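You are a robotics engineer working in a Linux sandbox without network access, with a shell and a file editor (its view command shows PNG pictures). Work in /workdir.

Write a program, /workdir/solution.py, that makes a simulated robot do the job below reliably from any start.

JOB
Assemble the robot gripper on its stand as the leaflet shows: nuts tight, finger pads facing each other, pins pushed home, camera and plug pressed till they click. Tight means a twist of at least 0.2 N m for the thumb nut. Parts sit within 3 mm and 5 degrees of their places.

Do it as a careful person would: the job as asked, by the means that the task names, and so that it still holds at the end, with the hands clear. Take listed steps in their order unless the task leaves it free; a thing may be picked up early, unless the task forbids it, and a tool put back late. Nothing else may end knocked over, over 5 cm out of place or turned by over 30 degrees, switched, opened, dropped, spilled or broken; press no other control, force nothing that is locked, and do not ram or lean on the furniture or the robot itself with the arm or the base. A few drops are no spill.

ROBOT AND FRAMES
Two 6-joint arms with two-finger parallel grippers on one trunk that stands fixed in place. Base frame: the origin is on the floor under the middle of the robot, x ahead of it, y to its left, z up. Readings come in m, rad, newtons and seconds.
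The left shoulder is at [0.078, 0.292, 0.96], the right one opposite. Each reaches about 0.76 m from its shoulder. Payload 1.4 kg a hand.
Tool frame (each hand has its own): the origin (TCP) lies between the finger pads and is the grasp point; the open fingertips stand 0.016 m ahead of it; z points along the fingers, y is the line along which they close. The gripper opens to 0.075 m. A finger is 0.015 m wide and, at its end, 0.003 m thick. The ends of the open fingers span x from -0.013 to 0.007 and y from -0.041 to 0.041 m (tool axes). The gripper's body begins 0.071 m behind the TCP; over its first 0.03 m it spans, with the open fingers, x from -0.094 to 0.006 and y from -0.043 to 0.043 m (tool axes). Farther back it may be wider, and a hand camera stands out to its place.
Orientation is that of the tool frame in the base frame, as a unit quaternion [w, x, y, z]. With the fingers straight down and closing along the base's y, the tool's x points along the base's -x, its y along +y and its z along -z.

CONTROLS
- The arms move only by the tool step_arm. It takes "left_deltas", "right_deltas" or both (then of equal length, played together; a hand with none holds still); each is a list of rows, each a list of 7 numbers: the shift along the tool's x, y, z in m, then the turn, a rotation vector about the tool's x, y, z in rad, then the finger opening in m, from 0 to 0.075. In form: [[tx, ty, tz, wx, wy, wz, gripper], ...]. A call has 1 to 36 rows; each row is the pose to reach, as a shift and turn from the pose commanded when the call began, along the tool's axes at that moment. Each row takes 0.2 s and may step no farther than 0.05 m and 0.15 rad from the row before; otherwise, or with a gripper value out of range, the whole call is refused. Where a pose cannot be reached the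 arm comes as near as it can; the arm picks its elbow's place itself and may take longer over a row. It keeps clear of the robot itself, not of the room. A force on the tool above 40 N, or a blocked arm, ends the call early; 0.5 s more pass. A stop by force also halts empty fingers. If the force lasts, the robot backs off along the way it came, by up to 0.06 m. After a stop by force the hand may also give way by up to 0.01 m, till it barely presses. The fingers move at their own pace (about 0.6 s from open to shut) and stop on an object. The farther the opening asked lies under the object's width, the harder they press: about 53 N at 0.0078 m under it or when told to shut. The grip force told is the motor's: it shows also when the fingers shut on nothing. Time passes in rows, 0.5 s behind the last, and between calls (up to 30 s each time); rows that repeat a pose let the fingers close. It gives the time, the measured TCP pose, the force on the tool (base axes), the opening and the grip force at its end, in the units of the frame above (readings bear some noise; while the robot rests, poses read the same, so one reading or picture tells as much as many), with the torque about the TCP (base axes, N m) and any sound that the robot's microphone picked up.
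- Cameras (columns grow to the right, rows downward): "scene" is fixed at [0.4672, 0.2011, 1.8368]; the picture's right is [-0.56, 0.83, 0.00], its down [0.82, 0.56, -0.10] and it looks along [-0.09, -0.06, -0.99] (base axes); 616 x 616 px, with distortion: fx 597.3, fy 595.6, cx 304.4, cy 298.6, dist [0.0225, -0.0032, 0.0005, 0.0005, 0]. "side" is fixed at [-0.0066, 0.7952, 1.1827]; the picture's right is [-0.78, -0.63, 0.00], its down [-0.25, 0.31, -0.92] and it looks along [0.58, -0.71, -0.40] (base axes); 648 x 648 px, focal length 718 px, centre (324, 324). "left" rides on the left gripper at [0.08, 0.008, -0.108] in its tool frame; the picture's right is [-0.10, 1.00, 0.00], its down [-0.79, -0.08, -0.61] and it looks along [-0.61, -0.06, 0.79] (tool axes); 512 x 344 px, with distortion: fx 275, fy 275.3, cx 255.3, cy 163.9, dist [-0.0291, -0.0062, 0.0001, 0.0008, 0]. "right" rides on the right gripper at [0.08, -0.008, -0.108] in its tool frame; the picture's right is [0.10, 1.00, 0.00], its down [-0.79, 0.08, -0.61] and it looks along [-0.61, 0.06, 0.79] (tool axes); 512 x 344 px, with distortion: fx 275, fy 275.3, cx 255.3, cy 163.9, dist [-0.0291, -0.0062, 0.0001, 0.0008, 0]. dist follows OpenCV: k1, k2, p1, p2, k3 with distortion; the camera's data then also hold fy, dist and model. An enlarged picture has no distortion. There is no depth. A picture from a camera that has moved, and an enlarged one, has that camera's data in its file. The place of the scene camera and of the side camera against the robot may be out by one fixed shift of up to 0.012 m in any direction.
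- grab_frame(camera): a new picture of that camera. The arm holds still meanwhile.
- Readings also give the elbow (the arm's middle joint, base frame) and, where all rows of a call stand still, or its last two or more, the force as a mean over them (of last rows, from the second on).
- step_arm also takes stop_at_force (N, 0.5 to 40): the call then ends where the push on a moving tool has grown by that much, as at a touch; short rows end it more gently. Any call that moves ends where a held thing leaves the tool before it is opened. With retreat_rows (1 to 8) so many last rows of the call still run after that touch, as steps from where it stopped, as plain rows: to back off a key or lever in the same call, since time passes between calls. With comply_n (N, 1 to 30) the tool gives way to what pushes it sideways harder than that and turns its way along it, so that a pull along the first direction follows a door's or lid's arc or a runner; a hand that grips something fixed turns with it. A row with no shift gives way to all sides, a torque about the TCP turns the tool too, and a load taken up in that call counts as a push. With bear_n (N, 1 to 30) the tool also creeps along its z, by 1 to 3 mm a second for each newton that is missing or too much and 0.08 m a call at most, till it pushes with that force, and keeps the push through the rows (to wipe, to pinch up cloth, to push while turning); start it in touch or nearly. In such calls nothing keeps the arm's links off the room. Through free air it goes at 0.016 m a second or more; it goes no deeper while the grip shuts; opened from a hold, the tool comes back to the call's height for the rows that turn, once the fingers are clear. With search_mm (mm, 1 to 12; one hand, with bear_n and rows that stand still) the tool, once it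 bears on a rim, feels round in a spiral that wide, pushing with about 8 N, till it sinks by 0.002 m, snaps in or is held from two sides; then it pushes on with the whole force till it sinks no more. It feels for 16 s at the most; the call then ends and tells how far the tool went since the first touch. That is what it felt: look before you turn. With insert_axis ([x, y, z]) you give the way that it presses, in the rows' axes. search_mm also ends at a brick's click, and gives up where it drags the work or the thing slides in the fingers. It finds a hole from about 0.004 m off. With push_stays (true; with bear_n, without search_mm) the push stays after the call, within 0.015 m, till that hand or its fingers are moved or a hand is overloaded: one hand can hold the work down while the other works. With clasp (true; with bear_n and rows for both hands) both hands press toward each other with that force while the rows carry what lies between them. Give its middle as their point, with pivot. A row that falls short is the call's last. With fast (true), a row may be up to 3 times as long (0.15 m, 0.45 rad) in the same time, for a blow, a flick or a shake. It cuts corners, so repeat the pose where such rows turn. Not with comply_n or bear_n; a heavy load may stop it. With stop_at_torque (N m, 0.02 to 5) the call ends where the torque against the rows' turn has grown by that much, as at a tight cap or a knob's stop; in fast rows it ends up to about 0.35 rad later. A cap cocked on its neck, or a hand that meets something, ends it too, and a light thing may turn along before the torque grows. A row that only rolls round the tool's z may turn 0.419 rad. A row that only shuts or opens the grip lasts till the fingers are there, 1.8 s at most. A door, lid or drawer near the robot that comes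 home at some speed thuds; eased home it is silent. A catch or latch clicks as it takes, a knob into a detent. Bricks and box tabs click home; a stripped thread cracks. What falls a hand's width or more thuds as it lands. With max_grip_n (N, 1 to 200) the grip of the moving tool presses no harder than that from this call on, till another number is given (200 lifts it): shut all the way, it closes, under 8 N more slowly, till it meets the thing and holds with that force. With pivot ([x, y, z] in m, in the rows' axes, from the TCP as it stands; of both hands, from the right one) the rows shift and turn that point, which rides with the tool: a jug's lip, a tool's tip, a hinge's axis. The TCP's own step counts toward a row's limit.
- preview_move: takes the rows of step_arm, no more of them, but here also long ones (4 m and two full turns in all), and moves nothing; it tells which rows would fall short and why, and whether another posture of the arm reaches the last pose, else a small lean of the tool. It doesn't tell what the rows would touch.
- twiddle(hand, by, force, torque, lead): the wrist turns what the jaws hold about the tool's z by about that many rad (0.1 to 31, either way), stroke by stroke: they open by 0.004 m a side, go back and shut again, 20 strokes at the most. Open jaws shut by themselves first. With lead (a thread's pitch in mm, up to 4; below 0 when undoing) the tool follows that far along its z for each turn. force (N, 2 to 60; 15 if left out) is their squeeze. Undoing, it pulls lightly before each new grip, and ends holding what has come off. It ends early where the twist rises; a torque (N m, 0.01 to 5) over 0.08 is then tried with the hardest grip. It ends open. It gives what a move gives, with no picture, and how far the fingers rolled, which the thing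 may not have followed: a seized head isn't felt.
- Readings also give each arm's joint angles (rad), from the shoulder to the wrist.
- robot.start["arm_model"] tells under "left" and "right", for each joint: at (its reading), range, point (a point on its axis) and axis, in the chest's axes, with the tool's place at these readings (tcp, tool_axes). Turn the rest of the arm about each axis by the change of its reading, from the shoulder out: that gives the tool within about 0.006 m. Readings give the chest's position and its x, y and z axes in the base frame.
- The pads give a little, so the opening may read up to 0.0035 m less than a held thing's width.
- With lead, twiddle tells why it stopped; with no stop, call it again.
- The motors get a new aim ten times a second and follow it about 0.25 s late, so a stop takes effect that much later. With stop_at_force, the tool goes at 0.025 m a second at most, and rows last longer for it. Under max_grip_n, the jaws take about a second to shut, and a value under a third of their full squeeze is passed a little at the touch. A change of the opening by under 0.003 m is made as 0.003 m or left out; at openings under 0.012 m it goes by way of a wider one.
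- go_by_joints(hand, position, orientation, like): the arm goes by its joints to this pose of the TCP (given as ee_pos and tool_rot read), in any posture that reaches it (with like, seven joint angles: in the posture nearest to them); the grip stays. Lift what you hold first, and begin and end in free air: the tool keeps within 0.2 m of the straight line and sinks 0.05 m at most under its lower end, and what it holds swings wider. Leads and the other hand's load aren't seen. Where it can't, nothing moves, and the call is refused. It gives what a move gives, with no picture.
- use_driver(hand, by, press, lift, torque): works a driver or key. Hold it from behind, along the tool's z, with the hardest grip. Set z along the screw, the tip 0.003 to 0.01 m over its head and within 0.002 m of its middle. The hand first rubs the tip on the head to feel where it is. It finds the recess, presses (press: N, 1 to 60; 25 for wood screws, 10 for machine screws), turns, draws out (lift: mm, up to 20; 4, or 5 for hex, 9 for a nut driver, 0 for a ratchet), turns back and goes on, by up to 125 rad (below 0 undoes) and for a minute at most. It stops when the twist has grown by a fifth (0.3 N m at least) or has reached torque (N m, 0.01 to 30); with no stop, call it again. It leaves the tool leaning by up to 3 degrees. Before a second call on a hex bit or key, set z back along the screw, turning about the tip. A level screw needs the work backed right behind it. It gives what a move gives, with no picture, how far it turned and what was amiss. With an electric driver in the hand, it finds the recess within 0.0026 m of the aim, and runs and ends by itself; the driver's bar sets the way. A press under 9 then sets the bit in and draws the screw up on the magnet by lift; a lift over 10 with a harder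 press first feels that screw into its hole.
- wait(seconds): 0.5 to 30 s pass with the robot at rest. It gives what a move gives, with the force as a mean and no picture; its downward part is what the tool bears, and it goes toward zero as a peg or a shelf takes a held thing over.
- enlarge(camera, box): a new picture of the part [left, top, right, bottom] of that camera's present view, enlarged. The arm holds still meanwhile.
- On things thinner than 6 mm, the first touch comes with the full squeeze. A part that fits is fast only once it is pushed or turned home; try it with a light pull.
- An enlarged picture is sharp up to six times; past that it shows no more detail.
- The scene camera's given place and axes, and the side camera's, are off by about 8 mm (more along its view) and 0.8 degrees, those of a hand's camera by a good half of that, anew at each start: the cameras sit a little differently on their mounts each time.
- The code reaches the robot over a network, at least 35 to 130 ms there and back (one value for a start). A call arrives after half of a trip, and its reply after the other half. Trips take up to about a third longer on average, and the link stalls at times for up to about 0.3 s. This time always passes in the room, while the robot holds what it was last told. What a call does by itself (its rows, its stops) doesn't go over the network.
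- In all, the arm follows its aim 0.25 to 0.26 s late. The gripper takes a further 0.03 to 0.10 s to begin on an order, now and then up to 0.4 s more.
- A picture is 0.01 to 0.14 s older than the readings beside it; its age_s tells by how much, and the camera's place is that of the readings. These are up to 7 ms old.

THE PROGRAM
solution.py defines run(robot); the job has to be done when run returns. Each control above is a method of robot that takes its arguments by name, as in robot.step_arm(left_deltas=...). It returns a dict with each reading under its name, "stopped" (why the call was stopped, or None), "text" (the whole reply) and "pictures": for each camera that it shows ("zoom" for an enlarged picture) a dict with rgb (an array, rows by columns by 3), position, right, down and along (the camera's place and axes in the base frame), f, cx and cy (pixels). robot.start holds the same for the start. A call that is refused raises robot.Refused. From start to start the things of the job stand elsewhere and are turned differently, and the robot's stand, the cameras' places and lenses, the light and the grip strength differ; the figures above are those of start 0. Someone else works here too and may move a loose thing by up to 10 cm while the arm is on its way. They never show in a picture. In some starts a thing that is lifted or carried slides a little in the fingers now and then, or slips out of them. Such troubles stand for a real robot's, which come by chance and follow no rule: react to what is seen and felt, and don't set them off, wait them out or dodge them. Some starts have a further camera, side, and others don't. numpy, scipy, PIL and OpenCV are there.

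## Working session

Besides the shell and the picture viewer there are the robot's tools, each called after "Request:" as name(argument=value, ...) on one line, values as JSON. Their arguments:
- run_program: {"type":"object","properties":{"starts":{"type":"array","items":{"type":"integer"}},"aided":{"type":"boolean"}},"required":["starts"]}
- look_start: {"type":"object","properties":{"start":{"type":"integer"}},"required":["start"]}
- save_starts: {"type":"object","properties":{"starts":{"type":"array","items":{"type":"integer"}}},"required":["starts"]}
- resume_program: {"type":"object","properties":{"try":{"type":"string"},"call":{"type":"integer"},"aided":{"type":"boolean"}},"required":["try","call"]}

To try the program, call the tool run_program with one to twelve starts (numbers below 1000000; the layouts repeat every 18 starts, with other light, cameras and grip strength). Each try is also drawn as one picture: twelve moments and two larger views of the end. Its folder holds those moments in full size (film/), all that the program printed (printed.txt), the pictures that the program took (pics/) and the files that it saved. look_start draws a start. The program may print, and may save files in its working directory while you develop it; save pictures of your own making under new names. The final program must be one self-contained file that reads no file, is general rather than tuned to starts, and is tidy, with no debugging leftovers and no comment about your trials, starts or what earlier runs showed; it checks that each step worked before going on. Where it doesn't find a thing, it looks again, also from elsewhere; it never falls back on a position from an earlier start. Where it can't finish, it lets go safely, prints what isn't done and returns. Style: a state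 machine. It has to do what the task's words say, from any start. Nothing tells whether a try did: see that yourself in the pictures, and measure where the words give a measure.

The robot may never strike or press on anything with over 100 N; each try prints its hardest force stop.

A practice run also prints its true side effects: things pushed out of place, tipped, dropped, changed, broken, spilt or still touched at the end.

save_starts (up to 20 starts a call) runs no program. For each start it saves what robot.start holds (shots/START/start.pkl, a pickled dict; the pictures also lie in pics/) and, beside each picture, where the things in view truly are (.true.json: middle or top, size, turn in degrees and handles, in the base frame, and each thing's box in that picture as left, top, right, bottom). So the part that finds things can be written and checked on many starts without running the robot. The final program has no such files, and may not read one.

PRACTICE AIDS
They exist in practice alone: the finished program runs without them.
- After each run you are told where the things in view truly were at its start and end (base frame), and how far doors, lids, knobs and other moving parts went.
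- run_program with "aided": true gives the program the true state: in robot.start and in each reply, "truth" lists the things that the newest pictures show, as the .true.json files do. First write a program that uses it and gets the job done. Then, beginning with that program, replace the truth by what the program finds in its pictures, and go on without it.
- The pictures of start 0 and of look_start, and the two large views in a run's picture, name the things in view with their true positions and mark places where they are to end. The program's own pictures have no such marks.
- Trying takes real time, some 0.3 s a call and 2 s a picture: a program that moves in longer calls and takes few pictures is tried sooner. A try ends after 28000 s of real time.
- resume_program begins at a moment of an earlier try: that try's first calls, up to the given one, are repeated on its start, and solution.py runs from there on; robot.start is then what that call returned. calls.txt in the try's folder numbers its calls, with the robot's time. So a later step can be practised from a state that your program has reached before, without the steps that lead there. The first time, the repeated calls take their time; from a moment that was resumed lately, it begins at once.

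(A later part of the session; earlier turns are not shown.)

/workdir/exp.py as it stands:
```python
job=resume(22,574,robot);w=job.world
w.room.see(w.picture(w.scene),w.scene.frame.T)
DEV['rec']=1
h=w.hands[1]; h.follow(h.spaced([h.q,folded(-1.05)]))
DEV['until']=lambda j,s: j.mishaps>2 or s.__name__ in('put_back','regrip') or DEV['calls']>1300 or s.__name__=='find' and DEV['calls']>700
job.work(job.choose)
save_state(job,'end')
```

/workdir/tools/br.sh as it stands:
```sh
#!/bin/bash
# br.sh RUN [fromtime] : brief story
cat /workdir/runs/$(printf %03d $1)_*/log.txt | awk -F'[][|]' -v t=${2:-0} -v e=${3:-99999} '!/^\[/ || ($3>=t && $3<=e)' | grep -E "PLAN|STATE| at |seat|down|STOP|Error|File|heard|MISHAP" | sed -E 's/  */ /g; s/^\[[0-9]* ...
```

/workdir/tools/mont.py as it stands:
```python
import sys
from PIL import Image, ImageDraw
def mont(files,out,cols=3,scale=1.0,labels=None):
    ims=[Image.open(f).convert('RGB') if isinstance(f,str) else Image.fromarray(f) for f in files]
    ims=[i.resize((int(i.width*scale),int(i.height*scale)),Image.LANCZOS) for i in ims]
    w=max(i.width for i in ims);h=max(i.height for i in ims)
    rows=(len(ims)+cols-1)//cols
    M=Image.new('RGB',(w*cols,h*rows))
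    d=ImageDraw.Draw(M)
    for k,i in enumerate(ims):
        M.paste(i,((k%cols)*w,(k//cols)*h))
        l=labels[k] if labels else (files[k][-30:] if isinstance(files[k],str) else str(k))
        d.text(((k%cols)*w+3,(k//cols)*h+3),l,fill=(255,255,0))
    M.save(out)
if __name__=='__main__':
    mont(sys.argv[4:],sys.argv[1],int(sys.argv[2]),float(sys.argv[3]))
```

```bash
cd /workdir; cat src/j_world.py src/z_dev.py
```

```text
# ---------------------------------------------------------------- seeing and keeping clear

class Thing(Frame):
    """A part or a fixture. `trust` adds up how well the pictures bore it out."""

    def __init__(self, belief, kind, T):
        super().__init__(belief, None, T, spread(0.05, 0.05))
        self.kind, self.shape = kind, kind.shape
        self.fitted, self.trust, self.label = False, 0.0, 0.0
        self.settled = self.explained = np.zeros(3)

    def lay(self, T):
        """Believe no more than that it rests about at T: flat on the bench, if that is nearly so."""
        flat = laid_flat(self.kind, T)
        if apart(flat, T) < 3.5 * MM:
            self.reset(None, flat, at_rest(self.kind, flat, 15, 5, 0.4, 0.5))
        else:
            self.reset(None, T, at_rest(self.kind, T, 15, 5, 5, 5))
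        self.label = 0.0

    @property
    def middle(self):
        return apply(self.T, self.kind.middle)


def in_jaws(local, size):
    """The covariance of a held thing's pose, which the jaws fix only along the line in which they close."""
    A = adjoint(inv(local))
    return A @ spread([size, 0.25, size], [0.3, 1.2 * size, 0.3]) @ A.T


class Ghost:
    """The room that a part is going to take."""

    def __init__(self, kind, T):
        self.kind, self.shape, self.T, self.middle = kind, kind.shape, T, apply(T, kind.middle)


class Eye:
    """A camera. It keeps its pictures until an arm moves."""

    def __init__(self, robot, name, frame, hand=None):
        self.robot, self.name, self.frame, self.hand = robot, name, frame, hand
        self.lens = Picture(robot.start["pictures"][name])
        self.table = self.lens.table
        self.kept, self.kept_at = [], None

    def box_round(self, uv):
        """The part of the view to enlarge so as to show some pixels; None if that is about the whole."""
        size = self.lens.size
        low, high = uv.min(0).clip(0, size), uv.max(0).clip(0, size)
        share = max(((high - low + 12) / size).max(), 1 / 6)
        if share > 0.8:
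            return None
        low = ((low + high - share * size) / 2).clip(0, size * (1 - share))
        return [int(v) for v in (*low, *np.minimum(low + share * size + 1, size))]

    def shoot(self, box):
        reply = self.robot.enlarge(camera=self.name, box=box) if box else self.robot.grab_frame(camera=self.name)
        picture = Picture(reply["pictures"]["zoom" if box else self.name])
        if self.hand:
            self.hand.read(picture.told @ inv(self.hand.mount))
        self.kept.append(picture)
        return picture


class World:
    """What the robot knows, and its ways to learn more."""

    def __init__(self, robot):
        self.belief = Belief()
        self.hands = [Hand(robot, name, self.belief) for name in ("left", "right")]
        self.eyes = {hand: Eye(robot, hand.name, hand.camera, hand) for hand in self.hands}
        told = Picture(robot.start["pictures"]["scene"]).told
        self.scene = Eye(robot, "scene", Frame(self.belief, None, told, spread([9, 9, 15], 0.8)))
        self.things, self.stand, self.room = [], None, None

    def blockers(self, eye, but=None):
        """The solids that may hide something from an eye, in its frame."""
        into = inv(eye.frame.T)
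        solids = [solid for thing in self.things if thing is not but for solid in moved(thing.shape.solids, into @ thing.T)]
        if eye.hand:
            return solids + moved(GRIPPER.solids(eye.hand.opening)[3:], into @ eye.hand.tool.T)
        return solids + [solid for hand in self.hands for solid in moved(hand.solids(), into)]

    def picture(self, eye, X=None, margin=0.0):
        """A picture of the whole view, or one enlarged round the points X with a margin (m)."""
        moves = sum(hand.moves for hand in self.hands)
        if eye.kept_at != moves:
            eye.kept, eye.kept_at = [], moves
        box, C = None, eye.lens.ray(np.array([(0, 0), eye.lens.size - 1]))
        if X is not None:
            C = apply(inv(eye.frame.T), X)
            C = np.vstack([C + margin * np.array([1, 1, 0]), C - margin * np.array([1, 1, 0])])
            C = C[C[:, 2] > 0.02]
            uv = eye.lens.pixels(C)
            if not eye.lens.inside(uv).any():
                return None
            box, C = eye.box_round(uv), C[eye.lens.inside(uv)]
        wanted = eye.lens.f * (eye.lens.size[0] / (box[2] - box[0]) if box else 1)
        for picture in eye.kept:
            if picture.f > 0.7 * wanted and picture.inside(picture.pixels(C), -1).all():
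                return picture
        picture = eye.shoot(box)
        self._tint(eye, picture)
        return picture

    def _tint(self, eye, picture):
        """Read the bench top's tints where it should show."""
        camera = eye.frame.T
        uv = np.stack(np.meshgrid(*[np.linspace(5, n - 6, 26) for n in picture.size]), -1).reshape(-1, 2)
        spots = on_plane(picture, camera, uv, BENCH)
        X = apply(inv(camera), spots)
        bare = self.room.seen_bare(spots) if self.room else np.linalg.norm(spots[:, :2] - [0.45, 0], axis=1) < 0.35
        picture.table = eye.table
        picture.read_table(uv[bare][~hidden(X[bare], np.zeros(3), self.blockers(eye), None, 3 * MM)])
        eye.table = picture.table

    def fit(self, eye, frame, shape, blockers):
        """Fit a shape where it is believed to be, in a picture enlarged to suit."""
        margin = 3 * math.sqrt(np.linalg.eigvalsh(frame.doubt(eye.frame)[:3, :3])[-1]) + 3 * MM
        picture = self.picture(eye, apply(frame.T, shape.rows[::5, :3]), margin)
        if picture is None:
            return None
        return Fit(picture, shape, frame.seen_from(eye.frame)[0], frame.doubt(eye.frame), blockers)

    def _hiding(self, eye, thing):
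        """The solids in front of a thing, or None if too little of it can show."""
        M = thing.seen_from(eye.frame)[0]
        blockers = in_the_way(self.blockers(eye, thing), apply(M, thing.kind.middle), thing.kind.radius + 0.02)
        sight = Sight(eye.lens, thing.shape, M, blockers, 0.5)
        return blockers if len(sight.X) * sight.length > 0.8 * thing.kind.radius else None

    def take_bearings(self, eye):
        """Place a hand's camera roughly by where the things show in its whole view."""
        picture = self.picture(eye)
        for thing in sorted(self.things, key=lambda t: -t.kind.radius * (1 + (t.kind is BRACKET))):
            blockers = self._hiding(eye, thing)
            if blockers is not None:
                fit = Fit(picture, thing.shape, thing.seen_from(eye.frame)[0], thing.doubt(eye.frame), blockers)
                if fit.merit > 0.3 and fit.sight.framed > 0.6:
                    self.belief.learn(thing, eye.frame, fit.M, *fit.place_only())

    def watch(self, eye, thing):
        """Look at a thing and learn from it. Returns how well it showed (0 to 1), or None if it can't show there."""
        blockers = self._hiding(eye, thing)
        fit = None if blockers is None else self.fit(eye, thing, thing.shape, blockers)
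        if fit is None or not fit.shown:
            return None
        if fit.surprise > 25 and fit.merit > 0.35 and not thing.fitted and not thing.parent:
            thing.loosen(at_rest(thing.kind, thing.T, 4, 4, 1, 1))
            fit = self.fit(eye, thing, thing.shape, blockers)
        merit = fit.merit if fit.surprise < 30 else 0.0
        if merit > 0.35:
            self.belief.learn(thing, eye.frame, fit.M, fit.H, fit.g)
            if thing.kind is BODY and not thing.fitted:
                self._read_label(thing, fit)
        thing.trust += (merit - 0.42) * min(fit.shown / (3 * thing.kind.radius), 1) * (1 if eye.hand else 0.3)
        return merit

    def examine(self, eye, thing):
        """Watch a loose thing, after trying whether it lies, or sits in the jaws, otherwise than believed."""
        kind, blockers = thing.kind, self._hiding(eye, thing)
        picture = None if blockers is None else self.picture(eye, apply(thing.T, thing.shape.cloud), 0.012)
        if picture is None:
            return None
        if thing is eye.hand.held:
            thing.loosen(in_jaws(thing.local, 0.3))
        fit = Fit(picture, thing.shape, thing.seen_from(eye.frame)[0], thing.doubt(eye.frame), blockers)
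        merit = fit.merit * (fit.surprise < 30)
        rival = None
        if thing is not eye.hand.held:
            rival = hunt(picture, eye.frame.T, kind, thing.middle, 15, self.blockers(eye, thing), True)
            if rival and rival.merit > max(merit + 0.07, 0.35):
                thing.lay(eye.frame.T @ rival.M)
        elif merit < 0.42:
            starts = [turned(EY * turn * DEG, EZ * 0.008) @ thing.local for turn in range(-20, 21, 4)]
            rival = max((Fit(picture, thing.shape, inv(eye.frame.local) @ local, in_jaws(local, 3), blockers)
                         for local in starts), key=lambda entry: entry.merit * entry.shown * (1 - 10 * apart(entry.M, fit.M)))
            if rival.merit > 0.35 and rival.merit * rival.shown > 1.35 * merit * fit.shown:
                thing.loosen(in_jaws(thing.local, 5))
                self.belief.learn(thing, eye.frame, rival.M, rival.H, rival.g)
        log('examine', kind.name, f'{fit.merit:.2f} sur {fit.surprise:.0f}', rival and f'{rival.merit:.2f} {off(fit.M, rival.M)}')
        return self.watch(eye, thing)

    def _read_label(self, body, fit):
        """Only its label tells the body's front from its back."""
        spots = np.stack(np.meshgrid(np.linspace(-20, 20, 9), [-22.3], np.linspace(18, 35, 5)), -1).reshape(-1, 3)
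        frame = np.array([(x, -22.3, z) for x in np.linspace(-22, 22, 9) for z in (12, 40)])
        for side in (1, -1):
            inner, outer = spots * [1, side, 1] * MM, frame * [1, side, 1] * MM
            facing = -side * unit(fit.sight.eye - inner.mean(0))[1]
            X = np.vstack([inner, outer])
            uv = fit.picture.pixels(apply(fit.M, X))
            shows = fit.picture.inside(uv) & ~hidden(X, fit.sight.eye, fit.sight.blockers, None, 0.0)
            if facing > 0.15 and shows[:len(inner)].mean() > 0.4 and shows[len(inner):].mean() > 0.3:
                light = np.where(shows, fit.picture.sample(uv[:, None]).mean((1, 2)), np.nan) + 5
                contrast = np.nanpercentile(light[:len(inner)], 70) / np.nanmedian(light[len(inner):])
                body.label += side * facing * float(np.clip(math.log(contrast / 1.4) / 0.3, -1, 1))
        if body.label < 0:
            body.label = -body.label
            body.shift_by(turned(EZ * math.pi))

    def watch_jaws(self, hand):
        """The jaws' outline tells how the camera sits on the hand."""
        fit = self.fit(self.eyes[hand], hand.tool, GRIPPER.outline(hand.opening), [])
        if fit.support > 0.4 and fit.surprise < 30:
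            self.belief.learn(hand.tool, hand.camera, fit.M, fit.H, fit.g)
        return fit.support

    def candidates(self, eye, kinds, count, near=None, thorough=False, rise=0.0, but=None):
        """Resting things of some kinds that an eye sees and that are not known yet: (merit, kind, pose), best first."""
        whole, camera, found = self.picture(eye), eye.frame.T, []
        blockers = self.blockers(eye, but)

        def region(X):
            reach = np.min([np.linalg.norm((X - hand.kinematics.foot)[..., :2], axis=-1) for hand in self.hands], 0)
            return ((reach < 0.78) & (self.room.on_bench(X, 0.002) if self.room else X[..., 0] > 0.25)
                    & (near is None or np.linalg.norm((X - near)[..., :2], axis=-1) < 0.16))

        for kind in kinds:
            reach = max(0.6 * kind.radius, 0.015)
            spots = likely_spots(whole, camera, kind, region, rise)
            spots = spots[~hidden(apply(inv(camera), spots), np.zeros(3), blockers, None, 0.0)]
            if self.room and len(spots):
                spots = spots[self.room.distances(spots)[0] > -0.025]
            for spot in spots[:count]:
                picture = self.picture(eye, spot[None], 1.2 * kind.radius + reach)
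                fit = picture and hunt(picture, camera, kind, spot, reach / MM, blockers, thorough, rise)
                if fit and fit.merit > 0.33 and fit.shown > 1.2 * kind.radius:
                    found.append((fit.merit * math.sqrt(fit.sight.framed), kind, camera @ fit.M))
        found.sort(key=lambda entry: -entry[0])
        best, known = [], [(0, thing.kind, thing.T) for thing in self.things if thing is not but]
        for merit, kind, T in found:
            if not any(overlap(kind, T, other, U) for _, other, U in best + known):
                best.append((merit, kind, T))
        return best

    def add(self, eye, kind, T):
        thing = Thing(self.belief, kind, T)
        thing.lay(T)
        self.things.append(thing)
        self.watch(eye, thing)
        thing.trust = min(thing.trust, 0.1)
        return thing

    def clearance(self, X, radii, but=None, within=0.03, ghosts=()):
        """For rows of balls: each row's least distance to hard things, to piles and to the bench top."""
        flat = X.reshape(-1, 3)
        hard, piles = self.room.distances(flat)
        hard = np.minimum(hard, to_trunk(flat))
        low, high = flat.min(0) - 0.09, flat.max(0) + 0.09
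        reach = np.broadcast_to(radii, X.shape[:-1]).ravel() + within
        for thing in (*self.things, *ghosts):
            middle, radius = thing.middle, thing.kind.radius
            if thing is not but and (middle + radius > low).all() and (middle - radius < high).all():
                near = np.flatnonzero(((flat - middle) ** 2).sum(1) < (radius + reach) ** 2)
                hard[near] = np.minimum(hard[near], thing.shape.distance(apply(inv(thing.T), flat[near])))
        return [(d.reshape(X.shape[:-1]) - radii).min(-1) for d in (hard, piles, flat[:, 2] - BENCH)]


def to_trunk(X):
    """How far points are from the slab that carries the arms and from the arms' feet."""
    x, y, z = X[:, 0], np.abs(X[:, 1]), X[:, 2]
    slab = np.maximum(np.maximum(x - 0.16, y - 0.45), z - 0.89)
    return np.minimum(slab, np.maximum(np.hypot(x - 0.06, y - 0.3) - 0.06, z - 0.99))


def overlap(kind, T, other, U):
    """Whether two things would take up the same room."""
    if kind.radius > other.radius:
        kind, T, other, U = other, U, kind, T
    X = apply(inv(U) @ T, kind.middle + 0.7 * (kind.shape.cloud - kind.middle))
    return (other.shape.distance(X) < 0).mean() > 0.1


# ================================================================ DEV
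import os, pickle, time, sys, traceback, glob
np.set_printoptions(precision=3, suppress=True, linewidth=200)
LOG = open("log.txt", "w", buffering=1)
def log(*a): print(f"[{DEV['calls']}|{time.time()-DEV['t0']:.0f}]", *a, file=LOG)
DEV = {'calls': 0, 't0': time.time(), 'n': 0}
class Counting:
    def __init__(s, robot): s._r = robot
    def __getattr__(s, k):
        v = getattr(s._r, k)
        if k in ('start', 'Refused'): return v
        def call(**kw):
            r = v(**kw); DEV['calls'] += 1
            if k not in ('enlarge', 'grab_frame'):
                h = 'left' if 'left_deltas' in kw or kw.get('hand') == 'left' else 'right'
                rows = kw.get(h + '_deltas')
                o = {a: b for a, b in kw.items() if not a.endswith('_deltas')}
                extra = [l for l in r['text'].split('\n') if not l.startswith(('left_', 'right_', 'time', 'chest'))]
                log('  ', k.replace('step_arm', 'mv'), h[0], len(rows or ()), (np.array(rows[-1]) * [1e3, 1e3, 1e3, 57.3, 57.3, 57.3, 1e3]).round(1) if rows else '', o or '', 'F', r.get(h + '_mean force', r[h + '_wrist_force']), 'M', r[h + '_wrist_torque'], 'o', round(r[h + '_opening'] * 1e3, 1), r[h + '_grasp_force'], 'STOP ' + str(r['stopped']) if r['stopped'] else '', ' '.join(l for l in extra if 'allow a turn' not in l and l != r['stopped'])[:300])
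            return r
        return call
def _shared():
    d = {}
    for k, v in globals().items():
        if isinstance(v, Kind): d[k] = v; d[k + '.shape'] = v.shape
        elif isinstance(v, type) and v.__module__ == Kind.__module__: d[k] = v
    return d
def save_state(job, name):
    ids = {id(v): k for k, v in _shared().items()}; ids[id(job.world.scene.robot)] = 'robot'
    class P(pickle.Pickler):
        def persistent_id(s, o): return ids.get(id(o))
    w = job.world; room = w.room
    for e in [w.scene, *w.eyes.values()]: e.kept = []
    keep = room and (room.cells, room.voxels, room.maps)
    if room: room.cells = room.voxels = room.maps = None
    with open(f"ck_{DEV['calls']}_{name}.pkl", 'wb') as f: P(f).dump((DEV['calls'], job))
    if room: room.cells, room.voxels, room.maps = keep
def load_state(path, robot):
    d = _shared(); d['robot'] = robot
    class U(pickle.Unpickler):
        def persistent_load(s, k): return d[k]
    DEV['calls'], job = U(open(path, 'rb')).load()
    room = job.world.room
    if room: room.cells = room._grid(room.CELL, [1, 1, 0])[:, :, 0]; room.voxels = room._grid(room.VOXEL, [1, 1, 1])
    return job
def overlay(fit, name):
    pic, s = fit.picture, fit.sight
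    im = (255 * (pic.raw / 255.) ** 0.8).astype(np.uint8)
    if len(s.X) and s.found is not None:
        for p, w, k in zip(s.project(fit.M)[0], s.misses(fit.M, 1.5)[1], s.kind):
            x, y = np.round(p).astype(int)
            if 0 <= x < im.shape[1] and 0 <= y < im.shape[0]: im[y:y + 2, x:x + 2] = ((0, 255, 0) if k != CREASE else (0, 255, 255)) if w > 0.3 else (255, 0, 255)
    os.makedirs('ov', exist_ok=True); DEV['n'] += 1
    cv2.imwrite(f"ov/{DEV['n']:04d}_{DEV['calls']}_{name}.jpg", im[..., ::-1], [cv2.IMWRITE_JPEG_QUALITY, 92])
_fit = World.fit
def fit_logged(s, eye, frame, shape, blockers):
    M0 = frame.seen_from(eye.frame)[0]; sd = np.sqrt(np.diag(frame.doubt(eye.frame)))
    f = _fit(s, eye, frame, shape, blockers)
    name = frame.kind.name.split()[-1] + str(s.things.index(frame) if frame in s.things else '') if hasattr(frame, 'kind') else 'jaws'
    if f is not None:
        if DEV.get('rec') and name != 'jaws' and f.support > 0.25: pickle.dump((frame.kind.name, f.picture.raw, f.picture.f, f.picture.centre, f.picture.table, f.M, frame.doubt(eye.frame), blockers, eye.name, frame.parent is not None), open('fits.pkl', 'ab'))
        overlay(f, eye.name + '_' + name); d = difference(M0, f.M)
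        log(f"  fit#{DEV['n']} {eye.name} {name} sup {f.support:.2f} like {f.likeness:.2f} shown {f.shown*1e3:.0f} sur {f.surprise:.0f} z{f.picture.f/eye.lens.f:.1f} d", (d * [1e3, 1e3, 1e3, 57.3, 57.3, 57.3]).round(1), f"sd {np.linalg.norm(sd[:3])*1e3:.1f} {np.linalg.norm(sd[3:])*57.3:.1f}")
    return f
World.fit = fit_logged
_cand = World.candidates
def cand_logged(s, eye, kinds, *a, **k):
    out = _cand(s, eye, kinds, *a, **k)
    log('cand', eye.name, ' | '.join(f"{kd.name.split()[-1]} {m:.2f} {apply(T, kd.middle)[:2]}" for m, kd, T in out[:6]))
    return out
World.candidates = cand_logged
_send = Hand.send
def send_logged(s, aims, *a, **k):
    before = s.aim, s.q
    r = _send(s, aims, *a, **k)
    pickle.dump(dict(hand=s.name, before=before, aims=np.array(aims), q=s.q, sag=s.sag, W=np.r_[s.force @ s.told[:3, :3], 0, 0, 0], J=s.kinematics.jacobian(s.q), stop=r['stopped'], call=DEV['calls'], o=s.opening), open('moves.pkl', 'ab'))
    return r
Hand.send = send_logged
def off(A, B): return (difference(A, B) * [1e3, 1e3, 1e3, 57.3, 57.3, 57.3]).round(1)
def report(job):
    for t in job.world.things: log(t.kind.name, t.middle, f"yaw {heading(t.T[:3,0])/DEG:.1f} up", t.T[2, :3].round(2), f"trust {t.trust:.2f} label {t.label:.2f}")
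    for h in job.world.hands: log(h.name, 'off', h.joints.errors[:6] / DEG, 'tool', difference(pose(), h.tool.local)[:3] / MM, 'cam', difference(h.mount, h.camera.local)[:3] / MM)
def STATE(job, state):
    if state.__name__ in ('choose',): save_state(job, state.__name__)
    log('STATE', state.__name__)
    return None if DEV.get('until', lambda j, s: False)(job, state) else state()
def drive(job, state, until=lambda job, state: False):
    while state and not until(job, state):
        if state.__name__ in ('choose', 'bring'): save_state(job, state.__name__)
        log('STATE', state.__name__); state = state()
    save_state(job, 'end')
def resume(run, calls, robot):
    return upgrade(load_state(glob.glob(f'/workdir/runs/{run:03d}_*/ck_{calls}_*')[0], robot), robot)
def upgrade(job, robot):
    job.robot = robot
    for s, n in zip(job.steps, leaflet()):
        s.seat, s.depth, s.push, s.turns, s.lead = n.seat, n.depth, n.push, n.turns, n.lead
        for k, v in vars(n).items(): vars(s).setdefault(k, v)
    for h in job.world.hands: vars(h).setdefault('clicks', 0); h.kinematics.range[0, 1] = 1.25
    for t in job.world.things: vars(t).setdefault('explained', np.zeros(3))
    for k, v in dict(banned=[], sought=set(), lost_at=None, taken_from=None, engaged=False, mishaps=0).items(): vars(job).setdefault(k, v)
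    return job
def run(robot):
    robot = Counting(robot)
    try:
        exec(open('/workdir/exp.py').read(), {**globals(), 'robot': robot})
    except Exception:
        traceback.print_exc(file=LOG); print(traceback.format_exc()[-600:])
```

```bash
cd /workdir; tools/br.sh 30 360 600 | cut -c1-4000; ls runs/030_start0 | head -30; ls runs/030_start0/film
```

```text
6 [0.1 -0.6 0.2 0.1 -0.1 0.]; 12 [0.1 -1.5 -1.3 -0.3 0.1 -0.1]; 17 [0.2 -2.6 -1.7 -0.4 -0.1 -0.3]; mv heard: snap; 23 [-1. -4.5 -4.4 -0.9 0.2 -0.1]; ease [-0. 0.2 0.7 0.2 -0.1 0.]; release; 379 check; seat [0.1 0.1 0. -0.1 -0. 0.2] 0.25; 
384 choose; PLAN link plug right 16.1 True take [0.28 -0.41 -0.86] leave [0.75 0.42 -0.50] [0.42 0.09 0.80]; 387 take; 
401 choose; 
418 choose; PLAN link plug right 16.5 True take [0.16 -0.11 -0.98] leave [0.70 0.69 -0.17] [0.42 0.09 0.80]; 421 take; carry; bring; 455 enter; peck [0. 0.] [-1.04 1.23] [-0.2 0.3 6.2 -0. -0. 0.1]; more [-0.3 1.1 4.4 0.1 0.2 -0.1]; press; ease [-0.8 0.7 8.1 0.4 0.2 -0.1]; [-0.9 0.8 6.4 0.9 0.7 0.1]; 6 [-0.7 -0.4 2.5 0.3 0.2 0.2]; mv stopped in row 6 (right hand): the arm was blocked; the commanded pose is now the measured one heard: pop stops so far: 1; 1 [-2.4 2.7 9.8 1.5 1.6 -0.2]; ease [-0.4 -0.3 8.7 -0.4 -0.6 0.1]; mv stopped in row 6 (right hand): the arm was blocked; the commanded pose is now the measured one stops so far: 2; 1 [-3.2 2.4 12. 1.3 1.6 0.2]; ease [0.6 -0.1 8.2 -0.6 -0.8 -0.1]; mv stopped in row 7 (right hand): the arm was blocked; the commanded pose is now the measured one stops so far: 3; 1 [-3.4 3.3 13.9 1.5 2.1 -0.3]; ease [0.3 -0.1 8.3 -0.4 -0.7 0.2]; release; 519 check; seat [0. 0. 8.3 0. 0. 0.] 2.5; seat [0. -0. 8.3 0. 0. 0.] 2.5; seat [0. -0. 8.3 0. 0. 0.] 2.5; 
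536 choose; find; 
calls.txt
ck_1007_choose.pkl
ck_1008_end.pkl
ck_576_choose.pkl
ck_582_choose.pkl
ck_601_choose.pkl
ck_646_choose.pkl
ck_722_choose.pkl
ck_794_choose.pkl
ck_823_choose.pkl
ck_890_choose.pkl
ck_899_choose.pkl
ck_913_choose.pkl
film
film.png
fits.pkl
log.txt
moves.pkl
ov
pics
printed.txt
solution.py
00_712s.png
01_712s.png
02_752s.png
03_752s.png
04_795s.png
05_838s.png
06_885s.png
07_932s.png
08_981s.png
09_981s.png
10_1034s.png
11_1038s.png
```

```bash
cd /workdir; awk -F'[][|]' '$3>=415 && $3<=536' runs/030_start0/log.txt | cut -c1-230 | sed 's/  */ /g' | grep -v "fit#.*\(stand\|plate\|bracket\|body\|nut\|finger\|pin\)" | head -90; cat runs/030_start0/printed.txt | tail -20
```

```text
[910|415] fit#223 right holder8 sup 0.65 like 0.54 shown 188 sur 8 z5.9 d [-0.6 0.7 0.3 -0.2 0.1 -0.2] sd 0.7 0.5
[911|416] fit#225 right plug12 sup 0.42 like 0.73 shown 117 sur 10 z5.8 d [ 0. 4.4 1.3 0.2 -0.1 -0.3] sd 1.7 5.2
[913|418] examine link plug 0.35 sur 0 0.35 [ 0.3 0.7 -0.4 -0.5 0.4 -10.8]
[913|418] fit#228 right plug12 sup 0.42 like 0.73 shown 117 sur 0 z5.8 d [-0. -0. 0. -0.3 0. -0.1] sd 0.7 5.1
[913|418] STATE choose
[914|419] fit#229 scene tray3 sup 0.68 like 1.00 shown 646 sur 0 z5.8 d [-0. 0. -0.3 0. -0. 0. ] sd 0.4 0.1
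[915|420] fit#230 scene plug12 sup 0.69 like 0.84 shown 109 sur 0 z5.9 d [ 0.1 0. -0. 0. -0.1 -0. ] sd 0.6 5.1
[915|421] PLAN link plug right 16.5 True take [ 0.162 -0.111 -0.98 ] leave [ 0.701 0.691 -0.174] [0.427 0.096 0.802]
[915|421] STATE take
[915|421] route 5 11.7
[916|425] mv r 15 [-39.4 -1.3 139. 3.6 19.7 -35.3 19.5] F [-0.2, 0.3, 0.9] M [-0.04, 0.08, 0.01] o 20.0 0.1 
[918|427] fit#231 right jaws sup 0.61 like 0.00 shown 258 sur 1 z2.4 d [ 0.1 0. 0. -0. -0. -0. ] sd 0.2 0.2
[920|429] examine link plug 0.38 sur 4 0.38 [ -0.9 1.1 -0.7 -0.6 2.4 -10.6]
[920|429] fit#233 right plug12 sup 0.41 like 0.86 shown 116 sur 4 z3.0 d [ 0.4 -0.2 -0.8 0.2 -0. -0.1] sd 1.0 5.0
[921|430] mv r 1 [ 6.1 6.5 8.1 -0.1 -0. 0.7 19.5] F [0.3, 0.7, 0.1] M [-0.03, 0.06, -0.01] o 20.0 0.1 
[922|430] fit#234 right plug12 sup 0.46 like 0.90 shown 116 sur 0 z4.1 d [ 0.1 -0.3 -0.2 0.2 0.1 -0.2] sd 0.8 5.0
[922|430] servo [-0.4 -1.2 0.3 0.4 0.1 -0.2]
[923|432] mv r 3 [ 1.3 -3. 17.1 0.5 0.2 -0. 19.5] F [-1.5, 0.4, 1.3] M [0.01, 0.01, -0.01] o 20.0 0.1 
[924|433] fit#235 right plug12 sup 0.52 like 0.88 shown 117 sur 1 z3.8 d [-0. -0.3 0. -0. 0.2 -0.1] sd 0.8 4.9
[924|433] servo [ 0.2 1.2 4. 0. 0. -0. ]
[925|434] mv r 1 [-0.5 2.6 4.3 -0.3 -0.1 -0.1 19.5] F [-5.1, -1.6, 2.5] M [0.1, 0.01, 0.02] o 20.0 0.0 
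[926|434] fit#236 right plug12 sup 0.57 like 0.82 shown 117 sur 3 z3.8 d [ 0. -0.9 -0. -0.5 0.3 0.2] sd 0.6 4.8
[926|434] servo [ 0.8 0.9 0.8 -0.4 -0.6 -0.1]
[927|435] mv r 1 [ 0.1 -0.8 -0.7 -0.2 -0.8 -0. 19.5] F [-2.2, -1.5, 0.8] M [-0.02, -0.02, -0.02] o 20.0 0.1 
[928|436] mv r 1 [-3.1 -0.6 -0.3 -0.2 0.4 -0.2 19.5] F [-1.7, -1.5, 1.7] M [0.04, 0.03, 0.03] o 20.0 0.0 
[929|436] mv r 1 [ 0.9 -2.2 -4.5 0.8 0.2 -0.3 19.5] F [1.1, 0.4, -1.3] M [-0.01, -0.01, -0.05] o 20.0 0.1 
[930|437] mv r 1 [ 0.8 1.4 0.8 0. -0.4 0.6 19.5] F [2.0, 1.3, 0.4] M [0.0, 0.08, 0.05] o 20.2 0.5 
[931|437] fit#237 right plug12 sup 0.55 like 0.88 shown 117 sur 0 z3.8 d [ 0. -0.1 -0.1 -0. 0.1 -0.2] sd 0.6 4.7
[931|437] servo [-0.8 1.4 0.5 -0.1 -0.2 -0.5]
[932|438] mv r 1 [-0.1 0.4 0.1 -0.1 -0.1 -0.4 19.5] F [-0.6, 0.1, 0.4] M [-0.04, -0.03, 0.01] o 20.0 0.1 
[933|438] mv r 1 [-0.7 0.5 0. -0. -0.1 0.1 19.5] F [4.5, 2.5, -1.0] M [-0.02, 0.09, -0.02] o 20.0 0.1 
[934|439] mv r 1 [-0.3 1.8 0.4 -0.4 -0.2 -0.1 19.5] F [-3.8, -1.5, 1.1] M [-0.01, -0.04, -0.01] o 20.0 0.1 
[935|440] mv r 3 [ 0.4 -1.3 -0.1 0.3 0.1 0. 0. ] F [0.51, 0.12, 0.04] M [-0.07, 0.02, -0.01] o 13.4 52.9 
[936|442] mv r 5 [ 5.1 -3.9 -36.3 -0.1 0.2 -0.1 0. ] F [-1.3, 0.6, -1.1] M [-0.07, -0.04, 0.01] o 13.4 52.9 
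[936|442] STATE carry
[937|442] examine link plug 0.52 sur 1 None
[937|442] fit#238 right plug12 sup 0.57 like 0.86 shown 79 sur 1 z2.6 d [-0. -0.9 -0.4 -0.7 0. -0. ] sd 1.9 1.6
[937|442] STATE bring
[937|443] route 5 11.1
[938|450] mv r 23 [-267.4 -105.2 -105.2 45.7 -68.8 70.9 0. ] F [0.3, 0.5, 2.8] M [-0.09, 0.1, 0.1] o 13.4 53.1 
[939|451] examine link plug 0.49 sur 1 None
[939|451] fit#239 right plug12 sup 0.55 like 0.82 shown 79 sur 1 z2.6 d [ 0.3 -0.4 -0.1 -0.5 -0.5 0. ] sd 1.1 1.3
[940|451] fit#240 right camera5 sup 0.51 like 0.80 shown 150 sur 2 z3.1 d [-0.5 -0.1 -1.3 -0.1 -0.1 -0. ] sd 1.7 0.5
[946|455] STATE enter
[947|457] mv r 2 [ 7.4 -10.3 1.5 1.6 -1.1 -0.4 0. ] F [-0.6, -0.8, 2.1] M [-0.02, 0.05, -0.01] o 13.4 52.7 
[948|457] examine link plug 0.51 sur 0 None
[948|458] fit#248 right plug12 sup 0.56 like 0.84 shown 69 sur 0 z2.6 d [-0. 0. 0.1 -0.2 -0.2 0. ] sd 1.0 1.3
[949|458] fit#249 right camera5 sup 0.41 like 0.96 shown 142 sur 2 z2.8 d [ 0. 0.4 -0.3 0. 0. -0.1] sd 0.6 0.4
[955|462] fit#256 right plug12 sup 0.57 like 0.83 shown 71 sur 0 z2.6 d [-0. -0. 0. -0.2 -0.2 0. ] sd 0.8 1.2
[955|462] fit#257 right camera5 sup 0.40 like 0.95 shown 142 sur 0 z2.8 d [-0. 0.1 -0. 0. 0. -0. ] sd 0.3 0.4
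[955|462] servo [ 0.9 2.6 0.3 -0.4 -0.4 0.3]
[956|463] mv r 1 [ 1.4 7.2 0. -1.1 -0.4 0.4 0. ] F [0.4, -1.0, -0.2] M [0.0, -0.02, 0.05] o 13.4 52.9 
[957|464] fit#258 right plug12 sup 0.59 like 0.87 shown 68 sur 0 z3.7 d [-0.1 0.1 0. -0.1 -0.1 0. ] sd 0.7 1.1
[958|464] fit#259 right camera5 sup 0.16 like 0.85 shown 141 sur 0 z2.9 d [ 0.1 0.2 -0.1 0.1 -0.1 -0. ] sd 0.4 0.4
[958|464] servo [ 1.2 0.3 0.1 -0.2 0. 0. ]
[959|466] mv r 2 [-1. -0.9 0.8 0.2 -0.3 -0. 0. ] F [0.0, -1.1, 0.2] M [0.02, -0.01, -0.01] o 13.4 53.4 
[960|468] mv r 3 [ 4.4 0.2 1.5 0.1 -0.2 -0. 0. ] F [-2.9, -3.0, 2.8] M [-0.08, 0.05, -0.01] o 13.4 52.9 
[961|470] mv r 1 [ 35.7 0. -10.8 -0. 6.7 -0. 0. ] F [1.8, 2.1, 4.1] M [0.0, 0.02, 0.06] o 13.4 53.2 
[961|470] at peck [0. 0.] [-1.042 1.238] [-0.2 0.3 6.2 -0. -0. 0.1]
[962|472] mv r 2 [10.3 -0.2 2. 0. 1.3 0. 0. ] F [-5.5, -5.9, 9.3] M [-0.18, 0.05, -0.04] o 13.4 53.1 
[962|472] at more [-0.3 1.1 4.4 0.1 0.2 -0.1]
[962|472] STATE press
[963|474] mv r 2 [-40.8 0.8 1.7 -0.3 -6.7 -0.3 0. ] F [1.0, -0.3, -2.5] M [0.05, -0.02, 0.05] o 13.4 52.7 
[963|474] at ease [-0.8 0.7 8.1 0.4 0.2 -0.1]
[964|476] mv r 3 [11.1 -3.2 1.7 0.3 0.6 0.4 0. ] F [-5.0, -5.2, 5.4] M [-0.13, 0.13, -0.02] o 13.4 52.7 
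[964|476] at [-0.9 0.8 6.4 0.9 0.7 0.1]
[965|479] mv r 6 [ 58.6 2.3 -18.1 -0.2 11.2 0. 0. ] F [-5.6, -7.1, 10.7] M [0.03, -0.02, -0.06] o 13.4 53.0 
[965|479] at 6 [-0.7 -0.4 2.5 0.3 0.2 0.2]
[966|483] mv r 6 [ 57.1 -1. -15.5 0.4 10.7 0. 0. ] F [0.2, -0.1, 1.8] M [0.11, -0.07, -0.02] o 13.4 53.8 STOP stopped in row 6 (right hand): the arm was blocked; the commanded pose is now the measured one heard: pop 
[966|483] at 1 [-2.4 2.7 9.8 1.5 1.6 -0.2]
[967|485] mv r 2 [ 5. -0.1 -4.6 -0.4 3.7 -0.2 0. ] F [-0.4, 0.8, -0.3] M [0.05, -0.06, -0.04] o 13.4 52.7 stops so far: 1
[967|485] at ease [-0.4 -0.3 8.7 -0.4 -0.6 0.1]
[968|488] mv r 5 [ 57.4 0.6 -10.5 0.3 8.7 0.3 0. ] F [-4.1, -3.1, 6.6] M [0.06, -0.02, 0.0] o 13.4 52.7 stops so far: 1
[969|493] mv r 12 [ 2.2 1.5 -1.5 0.1 0.8 -1.9 0. ] F [1.0, 0.8, 8.0] M [0.07, 0.01, 0.07] o 13.3 53.0 stops so far: 1
[970|497] mv r 6 [ 57.5 -1.2 -15.7 -0.4 10.4 2.1 0. ] F [-0.9, 0.5, 0.3] M [0.07, -0.04, 0.0] o 13.3 53.0 STOP stopped in row 6 (right hand): the arm was blocked; the commanded pose is now the measured one stops so far:
[970|497] at 1 [-3.2 2.4 12. 1.3 1.6 0.2]
[971|499] mv r 2 [ 7.3 1.1 -4.6 0.2 3.5 -0.3 0. ] F [1.8, 1.8, 3.3] M [-0.02, 0.06, -0.08] o 13.3 53.5 stops so far: 2
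[971|499] at ease [ 0.6 -0.1 8.2 -0.6 -0.8 -0.1]
[972|502] mv r 5 [ 57.3 1.5 -10.8 -0.4 8.7 0.4 0. ] F [-2.8, -2.5, 8.3] M [0.05, -0.04, 0.0] o 13.3 53.0 stops so far: 2
[973|509] mv r 12 [ 2.3 -0.7 -1.5 0.6 0.8 -1.8 0. ] F [-2.8, -3.0, 10.1] M [-0.01, 0.1, -0.08] o 13.3 53.2 stops so far: 2
[974|514] mv r 7 [ 66.1 1.3 -19. -0.4 12. 1.9 0. ] F [-0.6, -0.3, 0.1] M [0.07, -0.06, 0.01] o 13.3 53.3 STOP stopped in row 7 (right hand): the arm was blocked; the commanded pose is now the measured one stops so fa
[974|514] at 1 [-3.4 3.3 13.9 1.5 2.1 -0.3]
[975|515] mv r 2 [ 9.1 -1.2 -5.1 -0.3 4. -0.5 0. ] F [-0.3, 1.5, 0.4] M [0.07, -0.08, -0.02] o 13.3 52.8 stops so far: 3
[975|515] at ease [ 0.3 -0.1 8.3 -0.4 -0.7 0.2]
[975|515] STATE release
[976|517] mv r 3 [-1.8 -0.5 1.4 0.1 -0.2 0. 25.3] F [0.3, 0.14, -0.57] M [-0.02, 0.03, -0.03] o 25.3 0.0 stops so far: 3
[977|519] mv r 4 [ 6. 2.3 -28.7 -0.1 2.6 0.1 25.3] F [0.8, 1.5, -1.8] M [-0.02, -0.02, 0.02] o 25.3 0.1 stops so far: 3
[977|519] STATE check
[978|520] fit#260 right camera5 sup 0.59 like 0.87 shown 125 sur 6 z3.8 d [-0.7 -1.1 0.1 -0. 0. 0. ] sd 1.0 0.4
[985|523] fit#269 right plug12 sup 0.28 like 0.09 shown 103 sur 1 z3.8 d [-0.1 -0.1 2.7 0.1 -0. -0. ] sd 2.6 1.1
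Not done: the link plug is not fitted.
```

View /workdir/runs/030_start0/film.png

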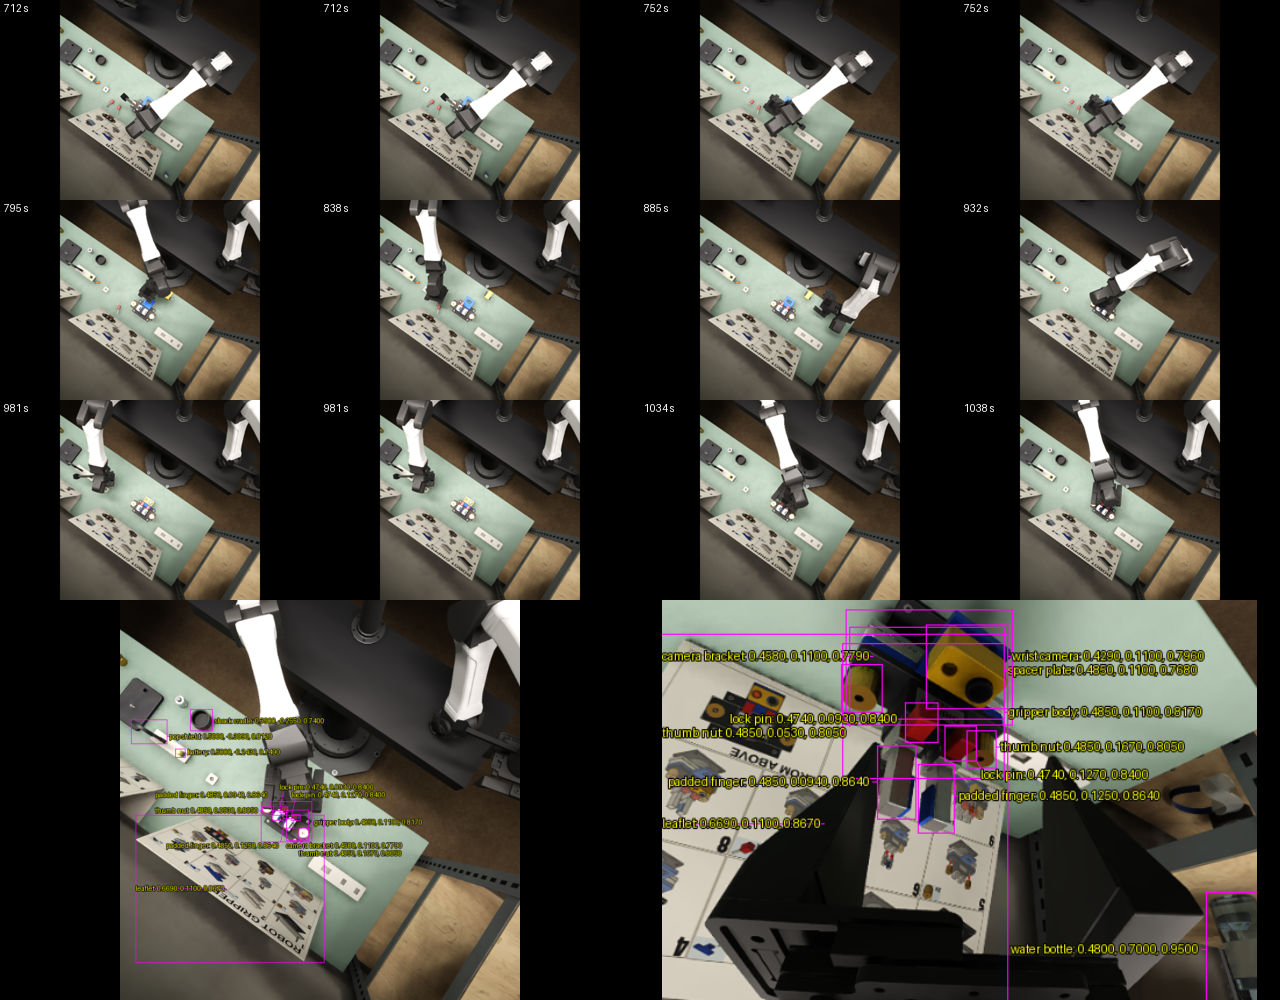

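```bash
cd /workdir; cat tools/ov.py; python3 tools/ov.py 30 3 0.8 233 237 238 249 258 259; ls runs/030_start0/pics | tail -30
```

```text
import sys,glob
sys.path.insert(0,'/workdir/tools')
from mont import mont
d=sorted(glob.glob(f'/workdir/runs/{int(sys.argv[1]):03d}_*'))[0] if sys.argv[1].isdigit() else sys.argv[1]
fs=[glob.glob(f'{d}/ov/{int(n):04d}_*')[0] for n in sys.argv[4:]]
mont(fs,'/workdir/v/a.png',int(sys.argv[2]),float(sys.argv[3]),[f.split('/')[-1][:-4] for f in fs])
970_zoom.json
970_zoom.png
971_zoom.json
971_zoom.png
972_zoom.json
972_zoom.png
973_zoom.json
973_zoom.png
974_zoom.json
974_zoom.png
975_zoom.json
975_zoom.png
977_right.json
977_right.png
978_zoom.json
978_zoom.png
979_zoom.json
979_zoom.png
980_zoom.json
980_zoom.png
982_zoom.json
982_zoom.png
985_zoom.json
985_zoom.png
987_zoom.json
987_zoom.png
992_zoom.json
992_zoom.png
998_zoom.json
998_zoom.png
```

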